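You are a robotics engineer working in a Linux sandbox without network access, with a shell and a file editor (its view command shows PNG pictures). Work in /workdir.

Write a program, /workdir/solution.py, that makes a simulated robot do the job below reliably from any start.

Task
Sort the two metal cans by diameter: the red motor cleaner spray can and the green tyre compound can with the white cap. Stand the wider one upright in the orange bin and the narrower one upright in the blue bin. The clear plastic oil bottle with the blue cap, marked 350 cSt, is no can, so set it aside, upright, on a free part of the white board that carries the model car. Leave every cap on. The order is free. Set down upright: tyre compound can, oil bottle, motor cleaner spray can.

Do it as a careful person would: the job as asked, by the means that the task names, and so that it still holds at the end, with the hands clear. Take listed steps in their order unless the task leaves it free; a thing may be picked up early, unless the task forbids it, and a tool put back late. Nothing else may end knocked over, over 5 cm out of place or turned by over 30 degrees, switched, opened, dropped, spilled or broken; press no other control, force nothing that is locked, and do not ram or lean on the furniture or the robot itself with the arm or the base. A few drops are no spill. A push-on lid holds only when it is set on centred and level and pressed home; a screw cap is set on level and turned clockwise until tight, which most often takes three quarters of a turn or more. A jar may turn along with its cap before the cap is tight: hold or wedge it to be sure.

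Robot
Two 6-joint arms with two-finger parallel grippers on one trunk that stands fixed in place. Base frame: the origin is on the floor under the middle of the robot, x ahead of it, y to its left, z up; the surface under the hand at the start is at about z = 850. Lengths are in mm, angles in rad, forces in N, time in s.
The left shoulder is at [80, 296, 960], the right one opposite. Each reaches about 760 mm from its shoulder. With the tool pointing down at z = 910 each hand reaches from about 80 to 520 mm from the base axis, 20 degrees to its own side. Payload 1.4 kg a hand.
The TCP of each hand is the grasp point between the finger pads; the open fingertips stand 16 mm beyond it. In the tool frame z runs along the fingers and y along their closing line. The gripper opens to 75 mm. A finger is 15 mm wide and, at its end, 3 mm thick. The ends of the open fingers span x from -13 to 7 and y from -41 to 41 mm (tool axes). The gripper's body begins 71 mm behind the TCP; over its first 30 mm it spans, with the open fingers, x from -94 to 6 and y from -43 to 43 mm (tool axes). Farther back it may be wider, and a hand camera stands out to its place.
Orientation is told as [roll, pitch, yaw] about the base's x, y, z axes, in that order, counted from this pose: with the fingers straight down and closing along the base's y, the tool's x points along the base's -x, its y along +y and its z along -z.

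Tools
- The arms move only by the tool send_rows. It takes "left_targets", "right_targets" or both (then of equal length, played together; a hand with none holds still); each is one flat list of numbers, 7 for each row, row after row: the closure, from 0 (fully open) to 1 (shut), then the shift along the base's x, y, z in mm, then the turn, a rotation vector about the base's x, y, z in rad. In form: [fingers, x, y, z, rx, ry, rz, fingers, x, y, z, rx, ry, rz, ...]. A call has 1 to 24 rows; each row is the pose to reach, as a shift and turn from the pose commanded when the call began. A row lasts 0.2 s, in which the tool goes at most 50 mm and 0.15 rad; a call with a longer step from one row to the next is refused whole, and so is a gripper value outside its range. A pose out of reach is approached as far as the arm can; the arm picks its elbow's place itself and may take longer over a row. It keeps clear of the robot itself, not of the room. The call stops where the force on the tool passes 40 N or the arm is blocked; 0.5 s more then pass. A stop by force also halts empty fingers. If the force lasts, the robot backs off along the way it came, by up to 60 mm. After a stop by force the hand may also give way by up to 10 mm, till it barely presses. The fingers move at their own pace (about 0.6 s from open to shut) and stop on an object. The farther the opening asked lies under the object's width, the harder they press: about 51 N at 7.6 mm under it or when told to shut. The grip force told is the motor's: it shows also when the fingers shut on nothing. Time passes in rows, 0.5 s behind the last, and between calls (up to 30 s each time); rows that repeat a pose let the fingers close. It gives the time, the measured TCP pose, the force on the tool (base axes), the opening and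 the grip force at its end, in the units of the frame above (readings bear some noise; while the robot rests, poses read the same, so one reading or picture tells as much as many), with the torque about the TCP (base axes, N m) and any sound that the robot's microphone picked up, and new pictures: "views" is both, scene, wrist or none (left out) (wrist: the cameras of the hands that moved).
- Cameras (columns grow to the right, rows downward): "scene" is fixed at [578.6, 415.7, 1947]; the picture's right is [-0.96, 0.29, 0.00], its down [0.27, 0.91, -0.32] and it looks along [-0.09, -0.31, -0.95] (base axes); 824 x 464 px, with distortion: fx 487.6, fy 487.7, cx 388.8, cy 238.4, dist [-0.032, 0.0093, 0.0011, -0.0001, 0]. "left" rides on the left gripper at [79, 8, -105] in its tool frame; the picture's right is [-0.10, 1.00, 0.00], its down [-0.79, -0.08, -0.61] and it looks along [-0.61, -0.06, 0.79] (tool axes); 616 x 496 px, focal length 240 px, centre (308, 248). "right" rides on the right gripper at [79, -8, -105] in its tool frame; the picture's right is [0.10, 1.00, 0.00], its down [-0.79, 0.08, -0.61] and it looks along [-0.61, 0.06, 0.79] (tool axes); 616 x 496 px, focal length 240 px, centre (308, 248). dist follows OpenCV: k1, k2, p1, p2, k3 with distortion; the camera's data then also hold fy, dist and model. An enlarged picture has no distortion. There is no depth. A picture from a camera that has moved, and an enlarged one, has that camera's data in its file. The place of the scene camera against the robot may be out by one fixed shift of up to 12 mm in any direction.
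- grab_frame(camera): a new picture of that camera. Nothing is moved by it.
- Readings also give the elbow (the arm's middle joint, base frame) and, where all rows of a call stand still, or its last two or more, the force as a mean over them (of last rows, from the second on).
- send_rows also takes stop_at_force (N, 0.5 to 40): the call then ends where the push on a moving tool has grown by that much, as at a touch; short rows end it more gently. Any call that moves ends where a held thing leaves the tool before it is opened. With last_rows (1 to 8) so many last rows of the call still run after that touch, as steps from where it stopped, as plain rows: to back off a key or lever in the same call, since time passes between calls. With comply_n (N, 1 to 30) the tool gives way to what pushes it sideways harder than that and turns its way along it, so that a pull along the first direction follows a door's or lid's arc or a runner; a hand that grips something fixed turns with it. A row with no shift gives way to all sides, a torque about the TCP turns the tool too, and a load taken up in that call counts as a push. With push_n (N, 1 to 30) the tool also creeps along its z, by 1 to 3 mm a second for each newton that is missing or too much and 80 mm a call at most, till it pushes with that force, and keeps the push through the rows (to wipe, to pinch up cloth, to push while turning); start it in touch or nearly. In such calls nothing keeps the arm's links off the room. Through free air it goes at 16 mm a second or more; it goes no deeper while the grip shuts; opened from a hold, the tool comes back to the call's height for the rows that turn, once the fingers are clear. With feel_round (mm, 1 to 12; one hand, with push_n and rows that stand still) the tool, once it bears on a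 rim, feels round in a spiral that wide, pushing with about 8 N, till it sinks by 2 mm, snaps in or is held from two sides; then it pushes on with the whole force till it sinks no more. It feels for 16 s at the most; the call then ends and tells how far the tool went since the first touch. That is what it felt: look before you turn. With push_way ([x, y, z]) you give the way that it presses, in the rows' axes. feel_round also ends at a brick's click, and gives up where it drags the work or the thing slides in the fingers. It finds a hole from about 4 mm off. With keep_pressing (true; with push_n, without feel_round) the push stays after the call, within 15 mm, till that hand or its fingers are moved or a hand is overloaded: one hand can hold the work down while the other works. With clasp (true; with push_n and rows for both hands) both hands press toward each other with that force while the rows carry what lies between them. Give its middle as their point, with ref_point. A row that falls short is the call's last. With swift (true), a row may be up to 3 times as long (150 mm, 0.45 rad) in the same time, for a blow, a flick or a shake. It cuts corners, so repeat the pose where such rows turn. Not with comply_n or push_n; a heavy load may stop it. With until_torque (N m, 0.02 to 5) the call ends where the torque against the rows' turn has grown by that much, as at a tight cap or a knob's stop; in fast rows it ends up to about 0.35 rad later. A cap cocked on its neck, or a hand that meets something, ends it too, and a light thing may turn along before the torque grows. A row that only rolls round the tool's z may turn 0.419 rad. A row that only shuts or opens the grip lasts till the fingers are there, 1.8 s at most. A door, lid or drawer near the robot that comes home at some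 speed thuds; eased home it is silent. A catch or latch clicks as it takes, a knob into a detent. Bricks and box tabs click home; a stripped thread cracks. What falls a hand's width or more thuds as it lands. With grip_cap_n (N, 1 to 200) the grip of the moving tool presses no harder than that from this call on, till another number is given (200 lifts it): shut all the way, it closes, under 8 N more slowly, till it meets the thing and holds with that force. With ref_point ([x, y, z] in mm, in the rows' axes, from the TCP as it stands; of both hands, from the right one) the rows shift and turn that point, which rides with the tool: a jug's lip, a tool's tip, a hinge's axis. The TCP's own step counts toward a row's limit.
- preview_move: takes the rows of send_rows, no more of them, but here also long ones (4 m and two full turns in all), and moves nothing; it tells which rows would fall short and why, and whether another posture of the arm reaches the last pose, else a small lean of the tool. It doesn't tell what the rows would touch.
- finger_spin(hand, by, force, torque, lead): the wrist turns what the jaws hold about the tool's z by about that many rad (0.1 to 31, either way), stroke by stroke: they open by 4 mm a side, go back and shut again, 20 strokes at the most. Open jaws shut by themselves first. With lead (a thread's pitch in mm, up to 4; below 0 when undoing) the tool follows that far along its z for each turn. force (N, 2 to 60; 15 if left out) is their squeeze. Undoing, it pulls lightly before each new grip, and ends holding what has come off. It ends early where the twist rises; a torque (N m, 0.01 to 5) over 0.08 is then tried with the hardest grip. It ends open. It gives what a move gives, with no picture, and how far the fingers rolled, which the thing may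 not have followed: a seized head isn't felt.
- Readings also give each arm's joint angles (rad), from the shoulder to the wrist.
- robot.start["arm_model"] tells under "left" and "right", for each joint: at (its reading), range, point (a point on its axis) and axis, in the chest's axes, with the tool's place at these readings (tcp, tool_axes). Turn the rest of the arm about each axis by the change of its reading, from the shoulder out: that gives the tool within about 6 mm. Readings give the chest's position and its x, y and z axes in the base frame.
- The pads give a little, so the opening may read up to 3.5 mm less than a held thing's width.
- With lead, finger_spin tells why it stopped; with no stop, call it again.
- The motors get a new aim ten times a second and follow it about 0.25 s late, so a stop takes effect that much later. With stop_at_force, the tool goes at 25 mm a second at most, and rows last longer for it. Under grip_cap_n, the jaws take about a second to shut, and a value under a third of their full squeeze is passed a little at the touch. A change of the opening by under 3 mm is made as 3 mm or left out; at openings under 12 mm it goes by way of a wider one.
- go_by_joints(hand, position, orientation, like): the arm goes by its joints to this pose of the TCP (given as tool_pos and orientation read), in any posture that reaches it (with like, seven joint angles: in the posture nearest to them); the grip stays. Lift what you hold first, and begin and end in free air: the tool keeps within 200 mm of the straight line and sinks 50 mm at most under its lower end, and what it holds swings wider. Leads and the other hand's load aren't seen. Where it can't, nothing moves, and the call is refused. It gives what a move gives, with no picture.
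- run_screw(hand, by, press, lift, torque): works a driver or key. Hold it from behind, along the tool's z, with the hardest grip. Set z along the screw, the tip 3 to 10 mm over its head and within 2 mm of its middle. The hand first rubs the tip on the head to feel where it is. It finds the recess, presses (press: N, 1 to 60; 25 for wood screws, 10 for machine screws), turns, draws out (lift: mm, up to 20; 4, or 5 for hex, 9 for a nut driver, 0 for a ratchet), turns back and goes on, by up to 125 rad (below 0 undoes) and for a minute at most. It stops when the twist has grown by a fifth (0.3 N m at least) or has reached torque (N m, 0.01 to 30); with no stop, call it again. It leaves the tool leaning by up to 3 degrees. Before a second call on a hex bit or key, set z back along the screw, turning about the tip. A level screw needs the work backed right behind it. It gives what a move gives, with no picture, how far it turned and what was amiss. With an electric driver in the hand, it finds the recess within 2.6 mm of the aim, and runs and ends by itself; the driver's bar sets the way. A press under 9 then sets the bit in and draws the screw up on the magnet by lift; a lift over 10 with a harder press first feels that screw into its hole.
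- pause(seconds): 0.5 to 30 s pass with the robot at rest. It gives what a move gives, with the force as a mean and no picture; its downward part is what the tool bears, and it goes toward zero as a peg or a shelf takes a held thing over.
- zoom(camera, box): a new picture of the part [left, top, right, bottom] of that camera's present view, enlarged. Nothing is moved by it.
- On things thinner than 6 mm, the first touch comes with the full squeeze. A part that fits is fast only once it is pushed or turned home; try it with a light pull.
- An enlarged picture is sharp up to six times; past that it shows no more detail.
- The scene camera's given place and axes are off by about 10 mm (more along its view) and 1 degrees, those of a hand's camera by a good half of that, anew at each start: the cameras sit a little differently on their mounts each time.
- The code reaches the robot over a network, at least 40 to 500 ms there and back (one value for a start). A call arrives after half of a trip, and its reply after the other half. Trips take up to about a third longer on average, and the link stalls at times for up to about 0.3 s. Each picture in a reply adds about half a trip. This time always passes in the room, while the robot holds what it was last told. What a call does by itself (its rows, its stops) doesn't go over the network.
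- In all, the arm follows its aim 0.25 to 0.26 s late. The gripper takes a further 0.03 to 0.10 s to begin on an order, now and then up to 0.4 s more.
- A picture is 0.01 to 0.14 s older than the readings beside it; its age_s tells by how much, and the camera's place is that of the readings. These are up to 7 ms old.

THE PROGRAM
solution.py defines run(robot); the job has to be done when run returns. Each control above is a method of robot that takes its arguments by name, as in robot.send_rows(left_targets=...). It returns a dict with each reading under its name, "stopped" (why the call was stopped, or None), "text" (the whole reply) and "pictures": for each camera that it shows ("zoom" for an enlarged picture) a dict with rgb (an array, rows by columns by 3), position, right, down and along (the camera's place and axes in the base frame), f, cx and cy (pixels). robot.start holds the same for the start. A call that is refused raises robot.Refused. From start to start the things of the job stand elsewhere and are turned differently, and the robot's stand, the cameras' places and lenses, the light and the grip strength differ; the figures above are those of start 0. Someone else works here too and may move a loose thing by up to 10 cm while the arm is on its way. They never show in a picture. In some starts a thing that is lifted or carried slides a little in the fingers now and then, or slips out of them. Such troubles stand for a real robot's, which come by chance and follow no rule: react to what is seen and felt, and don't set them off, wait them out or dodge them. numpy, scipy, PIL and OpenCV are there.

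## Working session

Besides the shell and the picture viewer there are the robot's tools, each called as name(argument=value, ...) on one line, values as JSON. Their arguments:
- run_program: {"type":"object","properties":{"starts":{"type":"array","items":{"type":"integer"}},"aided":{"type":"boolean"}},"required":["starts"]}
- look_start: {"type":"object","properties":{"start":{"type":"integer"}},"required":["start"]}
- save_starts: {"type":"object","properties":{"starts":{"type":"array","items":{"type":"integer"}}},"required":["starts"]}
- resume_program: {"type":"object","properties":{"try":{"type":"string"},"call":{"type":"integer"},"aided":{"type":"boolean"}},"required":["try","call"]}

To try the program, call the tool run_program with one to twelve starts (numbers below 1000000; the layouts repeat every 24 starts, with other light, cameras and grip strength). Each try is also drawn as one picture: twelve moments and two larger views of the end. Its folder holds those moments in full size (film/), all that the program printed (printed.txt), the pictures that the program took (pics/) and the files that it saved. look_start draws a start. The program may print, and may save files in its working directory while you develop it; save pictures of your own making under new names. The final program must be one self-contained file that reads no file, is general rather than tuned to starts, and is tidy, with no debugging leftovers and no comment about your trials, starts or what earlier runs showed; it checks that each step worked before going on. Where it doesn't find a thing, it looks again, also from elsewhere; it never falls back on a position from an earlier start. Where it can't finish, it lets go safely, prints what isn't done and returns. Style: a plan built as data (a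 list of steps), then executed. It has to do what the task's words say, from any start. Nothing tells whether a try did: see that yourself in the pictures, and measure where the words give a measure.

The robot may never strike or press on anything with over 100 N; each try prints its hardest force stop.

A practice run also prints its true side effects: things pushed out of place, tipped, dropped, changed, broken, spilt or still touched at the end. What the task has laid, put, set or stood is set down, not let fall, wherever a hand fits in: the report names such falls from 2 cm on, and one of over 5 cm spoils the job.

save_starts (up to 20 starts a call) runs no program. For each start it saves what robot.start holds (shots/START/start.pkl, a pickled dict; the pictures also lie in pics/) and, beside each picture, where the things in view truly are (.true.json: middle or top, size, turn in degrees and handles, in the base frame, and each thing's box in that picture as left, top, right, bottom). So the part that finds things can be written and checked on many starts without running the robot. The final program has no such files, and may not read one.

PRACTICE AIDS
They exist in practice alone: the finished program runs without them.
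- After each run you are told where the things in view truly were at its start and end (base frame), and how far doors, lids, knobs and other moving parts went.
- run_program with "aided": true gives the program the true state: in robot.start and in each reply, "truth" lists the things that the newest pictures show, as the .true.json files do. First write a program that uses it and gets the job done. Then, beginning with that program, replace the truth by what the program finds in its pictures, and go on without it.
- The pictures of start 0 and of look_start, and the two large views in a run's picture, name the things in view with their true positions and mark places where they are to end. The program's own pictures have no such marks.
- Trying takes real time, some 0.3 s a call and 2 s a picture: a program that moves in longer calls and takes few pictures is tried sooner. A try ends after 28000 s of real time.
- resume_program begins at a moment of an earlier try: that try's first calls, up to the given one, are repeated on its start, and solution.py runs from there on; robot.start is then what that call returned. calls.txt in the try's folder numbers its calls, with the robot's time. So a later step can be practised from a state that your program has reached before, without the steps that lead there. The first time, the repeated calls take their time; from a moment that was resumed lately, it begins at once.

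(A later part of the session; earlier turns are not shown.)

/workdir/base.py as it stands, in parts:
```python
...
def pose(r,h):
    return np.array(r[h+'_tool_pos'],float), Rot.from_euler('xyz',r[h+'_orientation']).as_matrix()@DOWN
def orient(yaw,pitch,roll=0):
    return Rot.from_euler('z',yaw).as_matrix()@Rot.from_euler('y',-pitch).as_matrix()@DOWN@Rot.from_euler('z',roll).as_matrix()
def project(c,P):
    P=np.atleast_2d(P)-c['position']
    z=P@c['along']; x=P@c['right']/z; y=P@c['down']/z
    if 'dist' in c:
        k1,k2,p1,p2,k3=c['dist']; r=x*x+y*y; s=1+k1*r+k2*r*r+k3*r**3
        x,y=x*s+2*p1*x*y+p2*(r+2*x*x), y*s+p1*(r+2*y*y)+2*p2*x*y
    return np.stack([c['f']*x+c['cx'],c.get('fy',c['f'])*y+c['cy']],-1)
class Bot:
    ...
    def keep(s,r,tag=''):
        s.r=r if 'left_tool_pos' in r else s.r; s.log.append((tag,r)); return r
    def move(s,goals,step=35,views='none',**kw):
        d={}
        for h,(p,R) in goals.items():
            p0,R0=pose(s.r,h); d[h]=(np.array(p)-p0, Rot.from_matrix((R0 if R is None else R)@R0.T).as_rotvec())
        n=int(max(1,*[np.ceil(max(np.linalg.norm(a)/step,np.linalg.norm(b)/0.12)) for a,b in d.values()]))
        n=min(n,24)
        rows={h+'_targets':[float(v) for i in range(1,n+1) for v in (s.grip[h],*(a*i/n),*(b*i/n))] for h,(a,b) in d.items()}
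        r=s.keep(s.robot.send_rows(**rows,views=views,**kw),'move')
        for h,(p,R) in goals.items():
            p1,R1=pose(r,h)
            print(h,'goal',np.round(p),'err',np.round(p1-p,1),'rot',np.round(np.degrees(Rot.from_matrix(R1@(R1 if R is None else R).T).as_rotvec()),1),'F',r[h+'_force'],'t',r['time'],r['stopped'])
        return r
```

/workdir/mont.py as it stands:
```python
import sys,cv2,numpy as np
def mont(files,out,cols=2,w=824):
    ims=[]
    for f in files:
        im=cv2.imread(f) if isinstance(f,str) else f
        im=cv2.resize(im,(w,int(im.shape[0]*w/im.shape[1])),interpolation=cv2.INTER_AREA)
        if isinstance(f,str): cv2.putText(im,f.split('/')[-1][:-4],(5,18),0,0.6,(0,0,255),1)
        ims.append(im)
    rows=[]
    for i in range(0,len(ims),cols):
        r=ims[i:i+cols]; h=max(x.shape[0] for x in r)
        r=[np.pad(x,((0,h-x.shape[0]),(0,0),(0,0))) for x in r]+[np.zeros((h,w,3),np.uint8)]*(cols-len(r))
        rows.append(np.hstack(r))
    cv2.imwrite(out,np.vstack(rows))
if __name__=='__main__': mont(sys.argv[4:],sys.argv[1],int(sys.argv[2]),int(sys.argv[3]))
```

run_program(starts=[0], aided=true)

```text
start 0: the program ran to its end; ended at 32 s after 26 calls; force stops 0; side effects: none; picture: runs/005_start0/film.png
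truly, at the start (base frame, mm): tyre compound can middle [527.0, -30.0, 897.0], turned -90.0 degrees; parts bin middle [376.0, -71.0, 875.0], turned 170.0 degrees; damper oil bottle middle [482.0, 118.0, 905.0], turned -22.0 degrees; set-up board middle [808.0, 150.0, 860.0], turned -90.0 degrees; motor cleaner can middle [436.0, 276.0, 939.0], turned 75.0 degrees; parts bin middle [412.0, 442.0, 875.0], turned 19.0 degrees; spray button middle [436.0, 276.0, 1037.0], slid to -0.0 (shut 0.0, open 3.0); oil bottle cap middle [482.0, 118.0, 955.0], turned -22.0 degrees; dusting brush middle [638.0, -344.0, 858.0], turned -20.0 degrees; spur gear middle [660.0, -204.0, 859.0], turned -90.0 degrees; parts tray middle [660.0, -180.0, 863.0], turned -90.0 degrees; dauber cap middle [526.0, -30.0, 907.0], turned -90.0 degrees; spur gear middle [660.0, -154.0, 859.0], turned -90.0 degrees; rear axle middle [649.0, 142.0, 904.0], turned to 0.0 degrees (shut 0.0, open 360.0); wheel hub middle [649.0, 104.0, 904.0], turned to 0.0 degrees (shut 0.0, open 360.0); sponge middle [750.0, -450.0, 869.0]
truly, at the end (base frame, mm): tyre compound can middle [527.0, -30.0, 897.0], turned -90.0 degrees; parts bin middle [376.0, -71.0, 875.0], turned 170.0 degrees; damper oil bottle middle [482.0, 118.0, 905.0], turned -22.0 degrees; set-up board middle [808.0, 150.0, 860.0], turned -90.0 degrees; motor cleaner can middle [436.0, 276.0, 939.0], turned 75.0 degrees; parts bin middle [412.0, 442.0, 875.0], turned 19.0 degrees; oil bottle cap middle [482.0, 118.0, 955.0], turned -22.0 degrees; dauber cap middle [526.0, -30.0, 907.0], turned -90.0 degrees; measuring cup middle [380.0, 170.0, 879.0], turned -90.0 degrees; wheel hub middle [649.0, 104.0, 904.0], turned to 0.0 degrees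 (shut 0.0, open 360.0); spray button middle [436.0, 276.0, 1037.0], slid to -0.0 (shut 0.0, open 3.0); rear axle middle [649.0, 142.0, 904.0], turned to 0.0 degrees (shut 0.0, open 360.0); pinion gear middle [671.0, 117.0, 907.0], turned to -0.0 degrees (shut 0.0, open 360.0); spur gear middle [660.0, -154.0, 859.0], turned -90.0 degrees; car stand middle [740.0, 156.0, 877.0], turned -90.0 degrees; parts tray middle [660.0, -180.0, 863.0], turned -90.0 degrees
truly, parts that move: spray button slides from 0 (shut) to 3 (open) mm: -0 at the start, -0 to -0 on the way, -0 at the end; rear axle turns from 0 (shut) to 360 (open) degrees: 0 at the start, 0 to 0 on the way, 0 at the end; wheel hub turns from 0 (shut) to 360 (open) degrees: 0 at the start, 0 to 0 on the way, 0 at the end; pinion gear turns from 0 (shut) to 360 (open) degrees: -0 at the start, -0 to -0 on the way, -0 at the end
9 None
right goal [ 520  -60 1180] err [-2.8  2.4  3.3] rot [-0.1 -1.2  0.4] F [0.4, 0.2, 1.9] t 12.5 None
right goal [ 520  -60 1180] err [ 0.3 -0.2 -1.8] rot [ 0.  -0.3  0. ] F [-2.3, 0.8, 1.9] t 13.3 None
right goal [ 520  -60 1180] err [ 0.4 -0.5 -1.7] rot [ 0.  -0.2 -0.1] F [-2.2, -0.8, 0.7] t 14.1 None
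left goal [ 430  300 1180] err [-25.4  30.1 -10.2] rot [-0.1  3.1 13.4] F [0.8, 2.0, 2.4] t 18.1 None
right goal [ 500  -20 1150] err [ 4.2 -8.4  5.9] rot [16.3 -2.8 -2.9] F [-4.6, -3.9, -3.9] t 18.1 None
left goal [ 430  300 1180] err [-17.3  20.4  -7.7] rot [-0.1  1.8  8.7] F [-3.0, -0.8, -2.4] t 19.0 None
right goal [ 500  -20 1150] err [ 3.7 -8.5 -0.9] rot [15.3 -1.7 -3.1] F [-0.3, -0.2, 2.0] t 19.0 None
left goal [ 430  300 1180] err [-11.5  12.4  -4.8] rot [0.  1.1 6. ] F [-4.1, -2.5, -5.2] t 19.8 None
right goal [ 500  -20 1150] err [  5.3  -7.7 -11.2] rot [13.9 -0.6 -2.7] F [2.5, 0.4, -2.4] t 19.8 None
left goal [ 330  290 1100] err [ 1.6 -2.8  1.4] rot [-0.4  0.  -1. ] F [3.3, 0.8, 3.5] t 22.0 None
right goal [ 400 -100 1000] err [-1.3  1.5  9.4] rot [ 1.1 -0.8 -0.1] F [5.8, 3.8, 2.7] t 22.0 None
left goal [ 330  290 1100] err [-0.9 -0.6 -0.5] rot [0.1 0.2 0.1] F [3.0, 1.0, 3.0] t 22.8 None
right goal [ 400 -100 1000] err [-1.2 -0.4  5.1] rot [ 0.4 -0.7  0.2] F [-1.5, -0.6, 0.3] t 22.8 None
left goal [340 280 990] err [0.2 1.6 3.4] rot [0.1 0.1 0.1] F [2.9, 1.2, 2.9] t 24.2 None
right goal [450 -70 950] err [-3.5 -3.4 -4.4] rot [-0.3  0.7  0. ] F [-3.2, -0.8, 0.1] t 24.2 None
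left goal [340 280 990] err [-0.1  0.5 -1.7] rot [ 0.   0.  -0.1] F [3.7, -0.4, 2.6] t 25.1 None
right goal [450 -70 950] err [3.  0.8 2.1] rot [ 0.2 -0.3  0. ] F [-1.1, -0.1, -0.3] t 25.1 None
left goal [340 280 990] err [-0.1 -0.4 -1. ] rot [-0.1 -0.1  0.3] F [0.9, 0.0, -0.7] t 25.9 None
right goal [450 -70 950] err [2.3 1.1 0.7] rot [ 0.1 -0.3  0.1] F [1.9, 0.6, 1.9] t 25.9 None
left goal [ 340  280 1100] err [ 1.3 -0.6 -1.3] rot [-0.2 -0.5  0.1] F [-2.4, 1.0, -4.4] t 27.8 None
right goal [ 400 -100 1060] err [-1.   1.4 -9.3] rot [-0.6  0.9  0.3] F [0.3, -0.5, -4.4] t 27.8 None
left goal [ 200  450 1100] err [-1.   0.1  1.1] rot [-0.1  0.2  0.2] F [1.9, -0.7, -1.5] t 29.8 None
right goal [ 420   60 1050] err [-1.1 -3.5  9.2] rot [ 0.8 -0.5 -1. ] F [-7.2, -8.4, -5.6] t 29.8 None
right goal [425  58 960] err [-0.3  3.  -1.2] rot [-0.2  0.1  0.2] F [5.3, 6.0, 1.8] t 31.0 None
right goal [425  58 960] err [-0.3  0.6 -3.7] rot [-0.5  0.3  0.2] F [4.2, 6.0, 2.3] t 31.8 None
```

```bash
cd /workdir; ls runs/005_start0/pics/*.png; z=($(ls runs/005_start0/pics/*zoom.png)); python3 mont.py v/a.png 2 824 ${z[0]} ${z[1]}; python3 mont.py v/b.png 3 616 ${z[2]} ${z[3]} ${z[4]}; cat ${z[2]%.png}.json
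```

```text
runs/005_start0/pics/000_left.png
runs/005_start0/pics/000_right.png
runs/005_start0/pics/000_scene.png
runs/005_start0/pics/008_zoom.png
runs/005_start0/pics/013_zoom.png
runs/005_start0/pics/017_left.png
runs/005_start0/pics/017_right.png
runs/005_start0/pics/023_left.png
runs/005_start0/pics/023_right.png
runs/005_start0/pics/024_zoom.png
runs/005_start0/pics/025_zoom.png
runs/005_start0/pics/030_right.png
runs/005_start0/pics/031_zoom.png
{"position": [212.5, 286.5, 1017.5], "right": [0.0707, 0.9957, 0.0602], "down": [0.2058, -0.0736, 0.9759], "along": [0.976, -0.0566, -0.2101], "f": 360.5, "cx": 305.0, "cy": 372.8, "age_s": 0.042}
```

View /workdir/v/a.png

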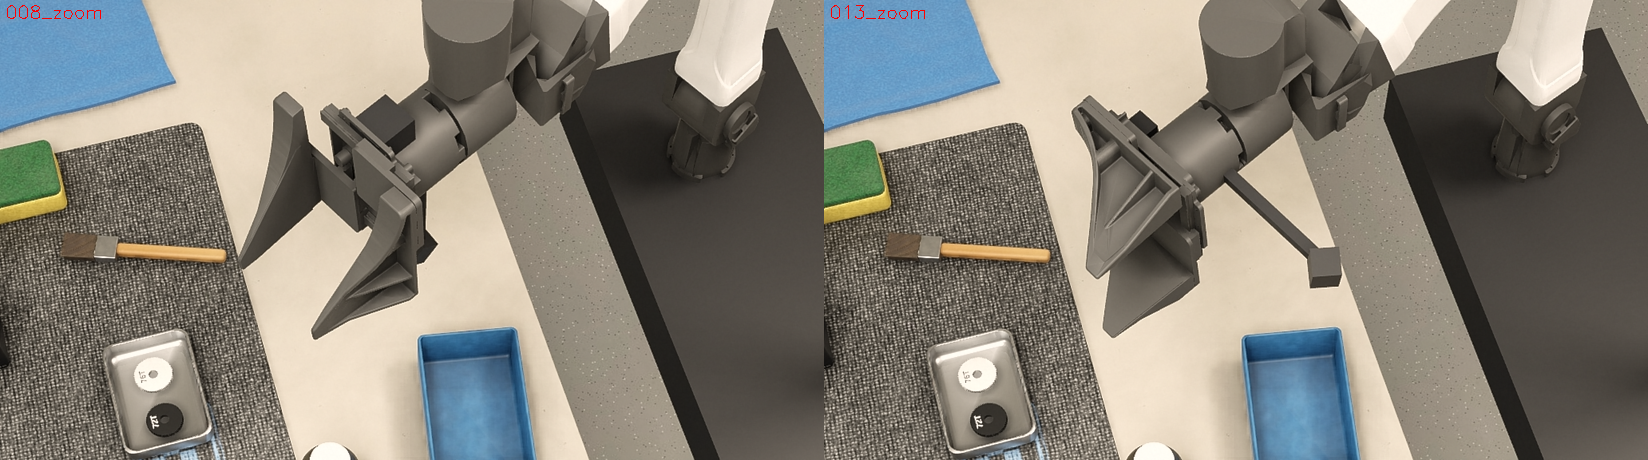

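View /workdir/v/b.png

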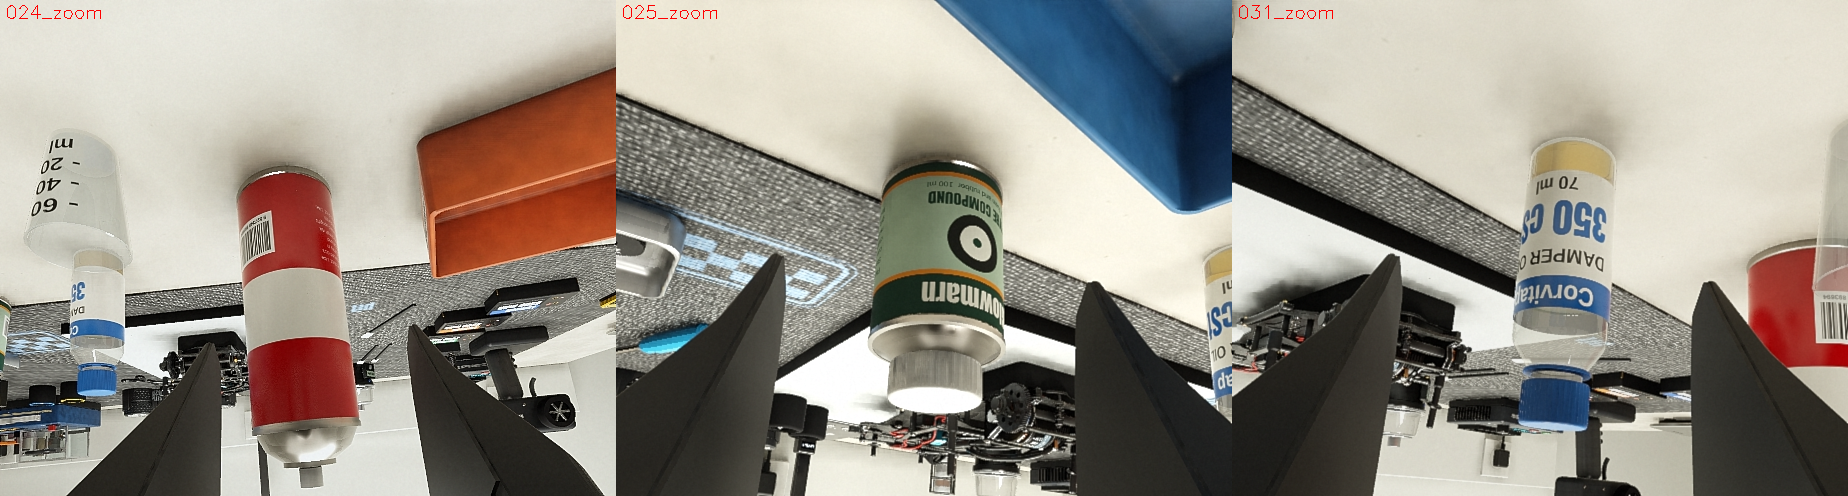

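```bash
cd /workdir; cat > ov1.py <<'E'
from base import *
from mont import mont
log=pickle.load(open('runs/005_start0/log.pkl','rb'))
zs=[]; last=None
for tag,r in log:
    if 'left_tool_pos' in r: last=r
    if tag=='z': zs.append((r['pictures']['zoom'],last))
def line(im,c,P,col):
    cv2.polylines(im,[np.round(project(c,np.array(P,float))*16).astype(np.int32)],False,col,1,cv2.LINE_AA,4)
ims=[]
for c,r in zs[:2]:
    im=c['rgb'][...,::-1].copy(); p,R=pose(r,'right')
    S=2; im=cv2.resize(im,None,fx=S,fy=S); c=dict(c,f=c['f']*S,cx=c['cx']*S,cy=c['cy']*S)
    T=lambda P: p+np.array(P,float)@R.T
    for s in(-1,1):
        line(im,c,T([[7,s*37.5,16],[-13,s*37.5,16],[-94,s*37.5,-71],[6,s*37.5,-71],[7,s*37.5,16]]),(0,255,0))
    line(im,c,T([[0,0,0],[0,0,-100]]),(0,0,255)); line(im,c,T([[-44,0,-71],[-44,0,-166],[-44,0,-240]]),(255,0,0))
    line(im,c,T([[-44,0,-105],[79,-8,-105]]),(0,255,255))
    ims.append(im[:720,380:1250])
mont(ims,'v/a.png',2,870)
ims=[]
for c,r in zs[2:]:
    im=c['rgb'][...,::-1].copy()
    a=np.linspace(0,2*np.pi,40)
    for (x,y,rr,zz) in [(436,276,33,(850,1000)),(482,118,18.5,(850,930)),(482,118,13,(947,963)),(527,-30,26,(852,920)),(526,-30,17.5,(946,))]:
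        for z in zz:
            P=np.stack([x+rr*np.cos(a),y+rr*np.sin(a),0*a+z],1)
            if ((P-c['position'])@c['along']).min()>20: line(im,c,P,(0,255,0))
    ims.append(im)
mont(ims,'v/b.png',3,616)
E
python3 ov1.py
```

```text
(no output)
```

View /workdir/v/a.png

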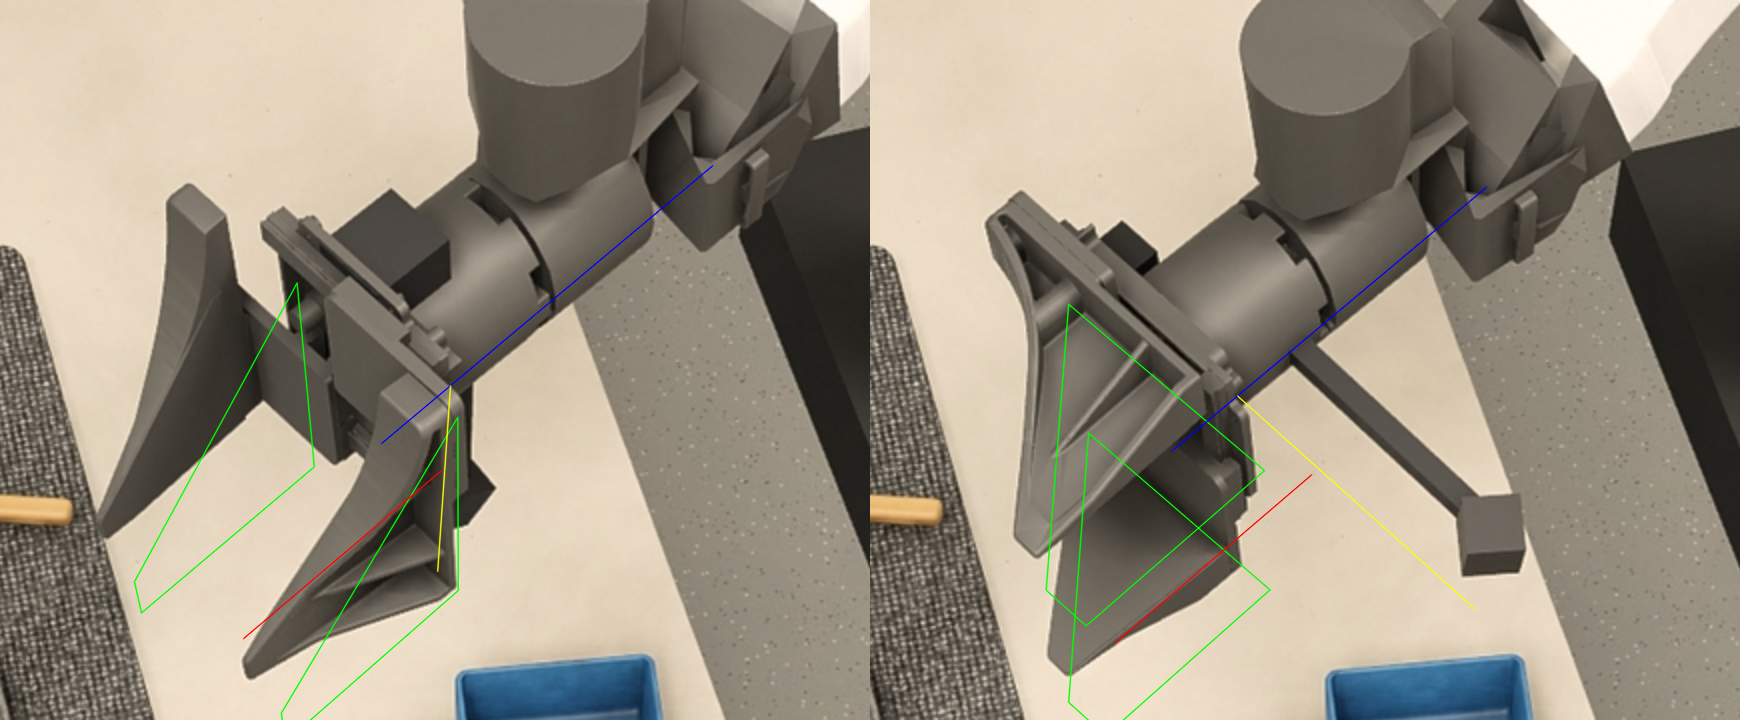

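View /workdir/v/b.png

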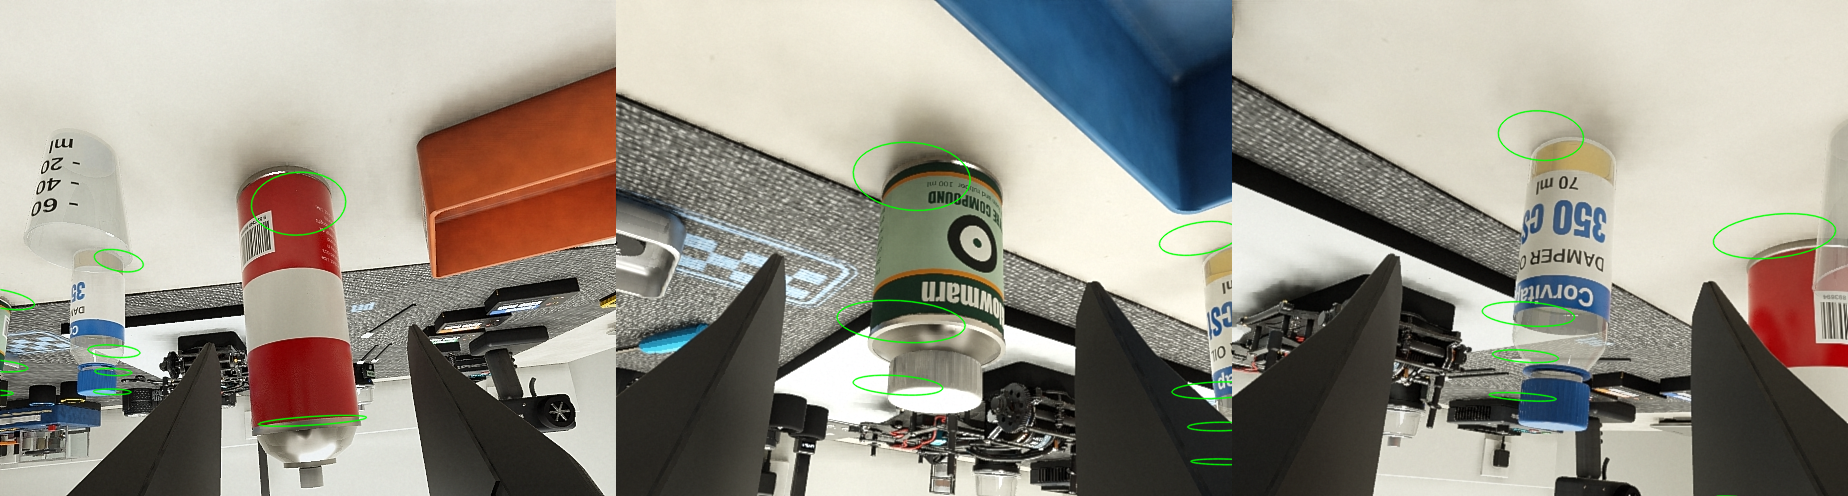

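```bash
cd /workdir; cat > kin.py <<'E'
def reach_margin(hand,p,R):
    side=1 if hand=='left' else -1
    W=p-166.6*R[:,2]-43.5*R[:,0]
    d=W[:2]-[60,300*side]; r=np.hypot(*d); out=np.r_[d/r,0]; lat=np.array([-out[1],out[0],0])
    z=R[:,2]; sw=np.arcsin(z@lat); ph=np.arctan2(z@out,z[2])%(2*np.pi)
    a=np.array([r-20-74*np.sin(ph),W[2]-960-74*np.cos(ph)]); L=np.hypot(*a)
    if L>510: return -1
    up=np.arctan2(a[0],a[1])-np.arccos((264**2+L*L-252.3**2)/(2*264*L))
    fore=up+np.pi-np.arccos((264**2+252.3**2-L*L)/(2*264*252.3))
    return min(1.536-abs(ph-fore-0.24),1.536-abs(sw),up+1.5)
E
cat base.py kin.py > solution.py; cat >> solution.py <<'E'
def run(robot):
    b=Bot(robot)
    T={}
    def learn(r):
        for t in r['truth']: T[t['name'] if t['name']!='parts bin' else 'bin%d'%round(t['centre'][1])]=t
    learn(robot.start)
    g={h:(pose(b.r,h)[0]+[-10,0,105],None) for h in('left','right')}
    b.move(g)
    g={h:(pose(b.r,h)[0]+[-30,0,130],orient(0,0.5)) for h in('left','right')}
    b.move(g)
    park={'left':([170,540,1130],orient(1.14,0.7)),'right':([170,-540,1130],orient(-1.14,0.7))}
    b.move(park)
    r=b.keep(robot.grab_frame(camera='scene'),'scene'); learn(r); c=r['pictures']['scene']
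    for h in('left','right'): b.keep(robot.grab_frame(camera=h),'park '+h)
    def z(name,P,w):
        u,v=project(c,np.array(P,float))[0]; w=w*c['f']/np.linalg.norm(P-c['position'])
        box=[max(0,int(u-w)),max(0,int(v-w)),min(824,int(u+w)),min(464,int(v+w))]
        try: learn(b.keep(robot.zoom(camera='scene',box=box),'zoom '+name))
        except robot.Refused as e: print(e)
    names=['motor cleaner can','tyre compound can','damper oil bottle']
    for n in names+[k for k in T if k.startswith('bin')]: z(n,np.array(T[n]['centre']),120)
    z('board',np.array(T['set-up board']['centre'])-[110,0,0],220)
    bins=sorted([k for k in T if k.startswith('bin')],key=lambda k:T[k]['centre'][1])
    bh='left' if T['set-up board']['centre'][1]>0 else 'right'
    for n,h,zz,th,backs in [(names[0],'left',975,0.7,(130,70)),(names[1],'right',905,0.6,(130,70)),(names[2],bh,912,0.75,(130,70))]:
        P=np.array(T[n]['centre']); P[2]=zz
        yaw=np.arctan2(P[1]-(300 if h=='left' else -300),P[0]-60); R=orient(yaw,th)
        A=P-backs[0]*R[:,2]; hi=A.copy(); hi[2]=1130
        can=np.array(T[names[0]]['centre'][:2])
        if n!=names[0]:
            cam=[(P-k*R[:,2])[:2] for k in (70,130,200,270,340)]
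            if min(np.linalg.norm(q-can) for q in cam)<115: print('skip',n); continue
        b.move({h:(hi,R)})
        for k in backs:
            b.move({h:(P-k*R[:,2],R)}); b.move({h:(P-k*R[:,2],R)})
            b.keep(robot.grab_frame(camera=h),'look %s|%s|%d'%(n,h,k))
        b.move({h:(A,R)}); b.move({h:(hi,R)})
        if n!=names[2]:
            k=bins[1] if h=='left' else bins[0]
            P=np.array(T[k]['centre']); yaw=np.arctan2(P[1]-(300 if h=='left' else -300),P[0]-60); R=orient(yaw,th)
            P[:2]-=60*np.array([np.cos(yaw),np.sin(yaw)]); P[2]=1130
            b.move({h:(P,R)}); P[2]=1075; b.move({h:(P,R)})
            b.keep(robot.grab_frame(camera=h),'look %s|%s|0'%(k,h)); P[2]=1130; b.move({h:(P,R)})
        b.move({h:park[h]})
    pickle.dump((b.log,T,robot.start),open('log.pkl','wb'))
E
sed -i "s/            print(h,'goal'/            if np.linalg.norm(p1-p)>15 or r['stopped']: print(h,'goal'/" solution.py
```

```text
(no output)
```

run_program(starts=[1,3,7,14,16,20], aided=true)

```text
start 1: the program ran to its end; ended at 53 s after 50 calls; force stops 0; side effects: none; picture: runs/006_start1/film.png
truly, at the start (base frame, mm): tyre compound can middle [527.0, -30.0, 897.0], turned -90.0 degrees; parts bin middle [376.0, -67.0, 875.0], turned 18.0 degrees; damper oil bottle middle [516.0, 64.0, 905.0], turned -11.0 degrees; set-up board middle [808.0, 150.0, 860.0], turned -90.0 degrees; motor cleaner can middle [499.0, 293.0, 939.0], turned 123.0 degrees; parts bin middle [441.0, 436.0, 875.0], turned 74.0 degrees; measuring cup middle [380.0, 170.0, 879.0], turned -90.0 degrees; spray button middle [499.0, 293.0, 1037.0], slid to -0.0 (shut 0.0, open 3.0); dusting brush middle [638.0, -344.0, 858.0], turned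 -20.0 degrees; spur gear middle [660.0, -204.0, 859.0], turned -90.0 degrees; parts tray middle [660.0, -180.0, 863.0], turned -90.0 degrees; tools drawer middle [481.0, -450.0, 652.0], slid to 0.0 (shut 0.0, open 380.0); dauber cap middle [526.0, -30.0, 907.0], turned -90.0 degrees; spur gear middle [660.0, -154.0, 859.0], turned -90.0 degrees; oil bottle cap middle [516.0, 64.0, 955.0], turned -11.0 degrees; rear axle middle [649.0, 142.0, 904.0], turned to 0.0 degrees (shut 0.0, open 360.0)
truly, at the end (base frame, mm): tyre compound can middle [527.0, -30.0, 897.0], turned -90.0 degrees; parts bin middle [376.0, -67.0, 875.0], turned 18.0 degrees; damper oil bottle middle [516.0, 64.0, 905.0], turned -11.0 degrees; set-up board middle [808.0, 150.0, 860.0], turned -90.0 degrees; motor cleaner can middle [499.0, 293.0, 939.0], turned 123.0 degrees; parts bin middle [441.0, 436.0, 875.0], turned 74.0 degrees; spray button middle [499.0, 293.0, 1037.0], slid to -0.0 (shut 0.0, open 3.0)
truly, parts that move: spray button slides from 0 (shut) to 3 (open) mm: -0 at the start, -0 to -0 on the way, -0 at the end; tools drawer slides from 0 (shut) to 380 (open) mm: 0 at the start, 0 to 0 on the way, 0 at the end; rear axle turns from 0 (shut) to 360 (open) degrees: 0 at the start, 0 to 0 on the way, 0 at the end; wheel hub turns from 0 (shut) to 360 (open) degrees: 0 at the start, 0 to 0 on the way, 0 at the end; pinion gear turns from 0 (shut) to 360 (open) degrees: -0 at the start, -0 to -0 on the way, -0 at the end
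right goal [ 463.  -67. 1130.] err [ -5.2 -15.3  -1.2] rot [ 0.4  0.2 -2.4] F [-2.5, -3.3, -3.3] t 25.1 None

start 3: the program ran to its end; ended at 77 s after 50 calls; force stops 0; side effects: none; picture: runs/006_start3/film.png
truly, at the start (base frame, mm): tyre compound can middle [527.0, -380.0, 897.0], turned -89.0 degrees; parts bin middle [348.0, -495.0, 875.0], turned 113.0 degrees; damper oil bottle middle [367.0, -255.0, 905.0], turned -167.0 degrees; set-up board middle [808.0, -200.0, 860.0], turned -90.0 degrees; motor cleaner can middle [486.0, -125.0, 939.0], turned 168.0 degrees; parts bin middle [416.0, 99.0, 875.0], turned -34.0 degrees; battery pack middle [650.0, 220.0, 862.0], turned -83.0 degrees; lap timer reset key middle [658.0, 377.0, 866.0], slid to -0.0 (shut 0.0, open 1.0); lap timer start key middle [658.0, 403.0, 866.0], slid to -0.0 (shut 0.0, open 1.0); pocket lap timer middle [670.0, 390.0, 859.0], turned -90.0 degrees; battery pack middle [718.0, 175.0, 862.0], turned -86.0 degrees; dauber cap middle [526.0, -380.0, 907.0], turned -89.0 degrees; oil bottle cap middle [367.0, -255.0, 955.0], turned -167.0 degrees; kitchen scale tare button middle [704.0, 535.0, 869.0], slid to -0.0 (shut 0.0, open 2.0); tools drawer middle [481.0, -800.0, 652.0], slid to 0.0 (shut 0.0, open 380.0); battery pack middle [785.0, 170.0, 862.0], turned -93.0 degrees
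truly, at the end (base frame, mm): tyre compound can middle [527.0, -380.0, 897.0], turned -89.0 degrees; parts bin middle [348.0, -495.0, 875.0], turned 113.0 degrees; damper oil bottle middle [367.0, -255.0, 905.0], turned -167.0 degrees; set-up board middle [808.0, -200.0, 860.0], turned -90.0 degrees; motor cleaner can middle [486.0, -125.0, 939.0], turned 168.0 degrees; parts bin middle [416.0, 99.0, 875.0], turned -34.0 degrees; oil bottle cap middle [367.0, -255.0, 955.0], turned -167.0 degrees; dauber cap middle [526.0, -380.0, 907.0], turned -89.0 degrees
truly, parts that move: lap timer reset key slides from 0 (shut) to 1 (open) mm: -0 at the start, -0 to -0 on the way, -0 at the end; lap timer start key slides from 0 (shut) to 1 (open) mm: -0 at the start, -0 to -0 on the way, -0 at the end; kitchen scale tare button slides from 0 (shut) to 2 (open) mm: -0 at the start, -0 to -0 on the way, -0 at the end; tools drawer slides from 0 (shut) to 380 (open) mm: 0 at the start, 0 to 0 on the way, 0 at the end; transmitter steering wheel turns from 0 (shut) to 35 (open) degrees: 0 at the start, 0 to 0 on the way, 0 at the end; spray button slides from 0 (shut) to 3 (open) mm: -0 at the start, -0 to -0 on the way, -0 at the end; rear axle turns from 0 (shut) to 360 (open) degrees: 0 at the start, 0 to 0 on the way, 0 at the end; wheel hub turns from 0 (shut) to 360 (open) degrees: 0 at the start, 0 to 0 on the way, 0 at the end
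left goal [ 357.  301. 1115.] err [ 14.    0.4 -47. ] rot [-0.1 11.1  0. ] F [6.4, -0.5, 4.4] t 3.4 None
right goal [ 173. -616. 1115.] err [ 20.3  -5.9 -78.5] rot [-1.4 17.   0.1] F [0.3, 0.1, -3.0] t 3.4 None
left goal [ 427.  -66. 1130.] err [-11.3  34.5   5.8] rot [-0.7 -0.7  6.2] F [-2.8, 3.2, -2.5] t 18.9 None
left goal [ 427.  -66. 1130.] err [ -1.5   0.9 -26.4] rot [-0.2 -0.1 -0.1] F [-1.2, 1.4, -0.8] t 28.8 None

start 7: the program ran to its end; ended at 53 s after 50 calls; force stops 0; side effects: none; picture: runs/006_start7/film.png
truly, at the start (base frame, mm): tyre compound can middle [527.0, -30.0, 897.0], turned -90.0 degrees; parts bin middle [403.0, 45.0, 875.0], turned 6.0 degrees; damper oil bottle middle [533.0, 66.0, 905.0], turned -8.0 degrees; set-up board middle [808.0, 150.0, 860.0], turned -90.0 degrees; motor cleaner can middle [519.0, 275.0, 941.0], turned -1.0 degrees; parts bin middle [481.0, 386.0, 877.0], turned -102.0 degrees; measuring cup middle [380.0, 170.0, 879.0], turned -90.0 degrees; spray button middle [515.0, 275.0, 1038.0], slid to -0.0 (shut 0.0, open 3.0); spur gear middle [660.0, -204.0, 859.0], turned -90.0 degrees; tools drawer middle [481.0, -450.0, 652.0], slid to 0.0 (shut 0.0, open 380.0); parts tray middle [660.0, -180.0, 863.0], turned -90.0 degrees; spur gear middle [660.0, -154.0, 859.0], turned -90.0 degrees; dauber cap middle [526.0, -30.0, 907.0], turned -90.0 degrees; oil bottle cap middle [531.0, 66.0, 956.0], turned -8.0 degrees; rear axle middle [649.0, 142.0, 904.0], turned to 0.0 degrees (shut 0.0, open 360.0); sponge middle [750.0, -450.0, 869.0]
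truly, at the end (base frame, mm): tyre compound can middle [527.0, -30.0, 897.0], turned -90.0 degrees; parts bin middle [403.0, 45.0, 875.0], turned 6.0 degrees; damper oil bottle middle [533.0, 66.0, 905.0], turned -8.0 degrees; set-up board middle [808.0, 150.0, 860.0], turned -90.0 degrees; motor cleaner can middle [519.0, 275.0, 941.0], turned -1.0 degrees; parts bin middle [481.0, 386.0, 877.0], turned -102.0 degrees
truly, parts that move: spray button slides from 0 (shut) to 3 (open) mm: -0 at the start, -0 to -0 on the way, -0 at the end; tools drawer slides from 0 (shut) to 380 (open) mm: 0 at the start, 0 to 0 on the way, 0 at the end; rear axle turns from 0 (shut) to 360 (open) degrees: 0 at the start, 0 to 0 on the way, 0 at the end; wheel hub turns from 0 (shut) to 360 (open) degrees: 0 at the start, 0 to 0 on the way, 0 at the end; pinion gear turns from 0 (shut) to 360 (open) degrees: -0 at the start, -0 to -0 on the way, -0 at the end

start 14: the program ran to its end; ended at 54 s after 50 calls; force stops 0; side effects: none; picture: runs/006_start14/film.png
truly, at the start (base frame, mm): tyre compound can middle [527.0, 20.0, 897.0], turned -90.0 degrees; parts bin middle [415.0, -76.0, 875.0], turned -98.0 degrees; damper oil bottle middle [377.0, 144.0, 905.0], turned -164.0 degrees; set-up board middle [808.0, 200.0, 860.0], turned -90.0 degrees; motor cleaner can middle [497.0, 244.0, 939.0], turned 169.0 degrees; parts bin middle [418.0, 483.0, 875.0], turned 118.0 degrees; measuring cup middle [380.0, 220.0, 879.0], turned -90.0 degrees; oil bottle cap middle [377.0, 144.0, 955.0], turned -164.0 degrees; spray button middle [497.0, 244.0, 1037.0], slid to -0.0 (shut 0.0, open 3.0); dusting brush middle [638.0, -294.0, 858.0],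 turned -20.0 degrees; tools drawer middle [481.0, -400.0, 652.0], slid to 0.0 (shut 0.0, open 380.0); spur gear middle [660.0, -154.0, 859.0], turned -90.0 degrees; parts tray middle [660.0, -130.0, 863.0], turned -90.0 degrees; spur gear middle [660.0, -104.0, 859.0], turned -90.0 degrees; dauber cap middle [526.0, 20.0, 907.0], turned -90.0 degrees; rear axle middle [649.0, 192.0, 904.0], turned to 0.0 degrees (shut 0.0, open 360.0)
truly, at the end (base frame, mm): tyre compound can middle [527.0, 20.0, 897.0], turned -90.0 degrees; parts bin middle [415.0, -76.0, 875.0], turned -98.0 degrees; damper oil bottle middle [377.0, 144.0, 905.0], turned -164.0 degrees; set-up board middle [808.0, 200.0, 860.0], turned -90.0 degrees; motor cleaner can middle [497.0, 244.0, 939.0], turned 169.0 degrees; parts bin middle [418.0, 483.0, 875.0], turned 118.0 degrees
truly, parts that move: spray button slides from 0 (shut) to 3 (open) mm: -0 at the start, -0 to -0 on the way, -0 at the end; tools drawer slides from 0 (shut) to 380 (open) mm: 0 at the start, 0 to 0 on the way, 0 at the end; rear axle turns from 0 (shut) to 360 (open) degrees: 0 at the start, 0 to 0 on the way, 0 at the end; wheel hub turns from 0 (shut) to 360 (open) degrees: 0 at the start, 0 to 0 on the way, 0 at the end; pinion gear turns from 0 (shut) to 360 (open) degrees: -0 at the start, -0 to -0 on the way, -0 at the end
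right goal [ 466.  -21. 1130.] err [-17.  -39.2   2. ] rot [ 0.3 -1.1 -6.9] F [3.0, 2.8, 1.4] t 26.4 None
right goal [ 466.  -21. 1130.] err [ -1.1  -1.5 -29. ] rot [ 0.7 -0.8  0.1] F [0.8, -0.6, 0.0] t 33.1 None

start 16: the program ran to its end; ended at 57 s after 50 calls; force stops 0; side effects: none; picture: runs/006_start16/film.png
truly, at the start (base frame, mm): tyre compound can middle [527.0, -280.0, 897.0], turned -90.0 degrees; parts bin middle [344.0, -276.0, 875.0], turned -49.0 degrees; damper oil bottle middle [413.0, -142.0, 905.0], turned 2.0 degrees; set-up board middle [808.0, -100.0, 860.0], turned -90.0 degrees; motor cleaner can middle [494.0, 2.0, 939.0], turned -169.0 degrees; parts bin middle [380.0, 142.0, 875.0], turned 154.0 degrees; battery pack middle [650.0, 320.0, 862.0], turned -83.0 degrees; battery pack middle [718.0, 275.0, 862.0], turned -86.0 degrees; lap timer start key middle [658.0, 503.0, 866.0], slid to -0.0 (shut 0.0, open 1.0); pocket lap timer middle [670.0, 490.0, 859.0], turned -90.0 degrees; tools drawer middle [481.0, -700.0, 652.0], slid to 0.0 (shut 0.0, open 380.0); cleaning swab middle [715.0, 152.0, 855.0], turned -22.0 degrees; dusting brush middle [638.0, -594.0, 858.0], turned -20.0 degrees; measuring cup middle [380.0, -80.0, 879.0], turned -90.0 degrees; battery pack middle [785.0, 270.0, 862.0], turned -93.0 degrees; dauber cap middle [526.0, -280.0, 907.0], turned -90.0 degrees
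truly, at the end (base frame, mm): tyre compound can middle [527.0, -280.0, 897.0], turned -90.0 degrees; parts bin middle [344.0, -276.0, 875.0], turned -49.0 degrees; damper oil bottle middle [413.0, -142.0, 905.0], turned 2.0 degrees; set-up board middle [808.0, -100.0, 860.0], turned -90.0 degrees; motor cleaner can middle [494.0, 2.0, 939.0], turned -169.0 degrees; parts bin middle [380.0, 142.0, 875.0], turned 154.0 degrees
truly, parts that move: lap timer start key slides from 0 (shut) to 1 (open) mm: -0 at the start, -0 to -0 on the way, -0 at the end; tools drawer slides from 0 (shut) to 380 (open) mm: 0 at the start, 0 to 0 on the way, 0 at the end; rear axle turns from 0 (shut) to 360 (open) degrees: 0 at the start, 0 to 0 on the way, 0 at the end; wheel hub turns from 0 (shut) to 360 (open) degrees: 0 at the start, 0 to 0 on the way, 0 at the end; pinion gear turns from 0 (shut) to 360 (open) degrees: -0 at the start, -0 to -0 on the way, -0 at the end; spray button slides from 0 (shut) to 3 (open) mm: -0 at the start, -0 to -0 on the way, -0 at the end
left goal [ 357.  300. 1114.] err [  7.9   1.  -20.3] rot [ 0.   5.6 -0.2] F [0.2, 0.3, -0.4] t 3.0 None
right goal [ 233. -575. 1114.] err [ 13.1  -2.5 -50.4] rot [-0.3 11.2 -0.4] F [0.4, -1.1, -1.7] t 3.0 None

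start 20: the program ran to its end; ended at 70 s after 50 calls; force stops 0; side effects: none; picture: runs/006_start20/film.png
truly, at the start (base frame, mm): tyre compound can middle [527.0, -80.0, 897.0], turned -90.0 degrees; parts bin middle [346.0, -185.0, 875.0], turned 56.0 degrees; damper oil bottle middle [448.0, 87.0, 905.0], turned 171.0 degrees; set-up board middle [808.0, 100.0, 860.0], turned -90.0 degrees; motor cleaner can middle [521.0, 262.0, 941.0], turned 90.0 degrees; parts bin middle [369.0, 292.0, 875.0], turned 66.0 degrees; measuring cup middle [380.0, 120.0, 879.0], turned -90.0 degrees; oil bottle cap middle [448.0, 87.0, 955.0], turned 171.0 degrees; spray button middle [516.0, 262.0, 1038.0], slid to -0.0 (shut 0.0, open 3.0); rear axle middle [649.0, 92.0, 904.0], turned to 0.0 degrees (shut 0.0, open 360.0); wheel hub middle [649.0, 54.0, 904.0], turned to 0.0 degrees (shut 0.0, open 360.0); dauber cap middle [526.0, -80.0, 907.0], turned -90.0 degrees; pinion gear middle [671.0, 67.0, 907.0], turned to -0.0 degrees (shut 0.0, open 360.0); tools drawer middle [481.0, -500.0, 652.0], slid to 0.0 (shut 0.0, open 380.0); dusting brush middle [638.0, -394.0, 858.0], turned -20.0 degrees; spur gear middle [660.0, -254.0, 859.0], turned -90.0 degrees
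truly, at the end (base frame, mm): tyre compound can middle [527.0, -80.0, 897.0], turned -90.0 degrees; parts bin middle [346.0, -185.0, 875.0], turned 56.0 degrees; damper oil bottle middle [448.0, 87.0, 905.0], turned 171.0 degrees; set-up board middle [808.0, 100.0, 860.0], turned -90.0 degrees; motor cleaner can middle [521.0, 262.0, 941.0], turned 90.0 degrees; parts bin middle [369.0, 292.0, 875.0], turned 66.0 degrees
truly, parts that move: spray button slides from 0 (shut) to 3 (open) mm: -0 at the start, -0 to -0 on the way, -0 at the end; rear axle turns from 0 (shut) to 360 (open) degrees: 0 at the start, 0 to 0 on the way, 0 at the end; wheel hub turns from 0 (shut) to 360 (open) degrees: 0 at the start, 0 to 0 on the way, 0 at the end; pinion gear turns from 0 (shut) to 360 (open) degrees: -0 at the start, -0 to -0 on the way, -0 at the end; tools drawer slides from 0 (shut) to 380 (open) mm: 0 at the start, 0 to 0 on the way, 0 at the end
```

```bash
cd /workdir; cat > data.py <<'E'
import pickle,glob,numpy as np
def load(pat):
    for d in sorted(glob.glob(pat),key=lambda s:int(s.split('start')[-1])):
        log,T,start=pickle.load(open(d+'/log.pkl','rb'))
        pics=[];last=start
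        for tag,r in log:
            if 'left_tool_pos' in r: last=r
            for k,c in r.get('pictures',{}).items(): pics.append((tag,c,last))
        yield int(d.split('start')[-1]),pics,T,start
E
python3 - <<'E'
from data import *
from mont import mont
import cv2
a=[];b=[]
for s,pics,T,st in load('runs/006_*'):
    for tag,c,r in pics:
        im=c['rgb'][...,::-1].copy()
        if tag in('zoom motor cleaner can','zoom tyre compound can','zoom damper oil bottle'):
            h,w=im.shape[:2]; a.append(im[:,w//2-h//2:w//2+h//2])
        if tag.startswith('look') and tag.endswith('|70') : b.append(im[:340,110:510])
        if tag=='park left': print(s,r['left_tool_pos'],r['time'])
print(T['measuring cup'],T.get('car stand'))
mont(a,'v/a.png',6,290); mont(b,'v/b.png',6,320)
E
```

```text
1 [169.9, 538.6, 1130.8] 5.8
3 [168.0, 535.9, 1128.3] 6.8
7 [168.2, 536.4, 1128.5] 5.7
14 [169.3, 536.6, 1130.0] 5.8
16 [169.5, 537.4, 1127.8] 5.7
20 [169.1, 537.1, 1130.0] 6.5
{'name': 'measuring cup', 'centre': [380.0, 120.0, 879.0], 'size': [48.0, 47.0, 58.0], 'yaw': -90.0, 'tilt': 0, 'foot_top_z': [850.0, 908.0]} None
```

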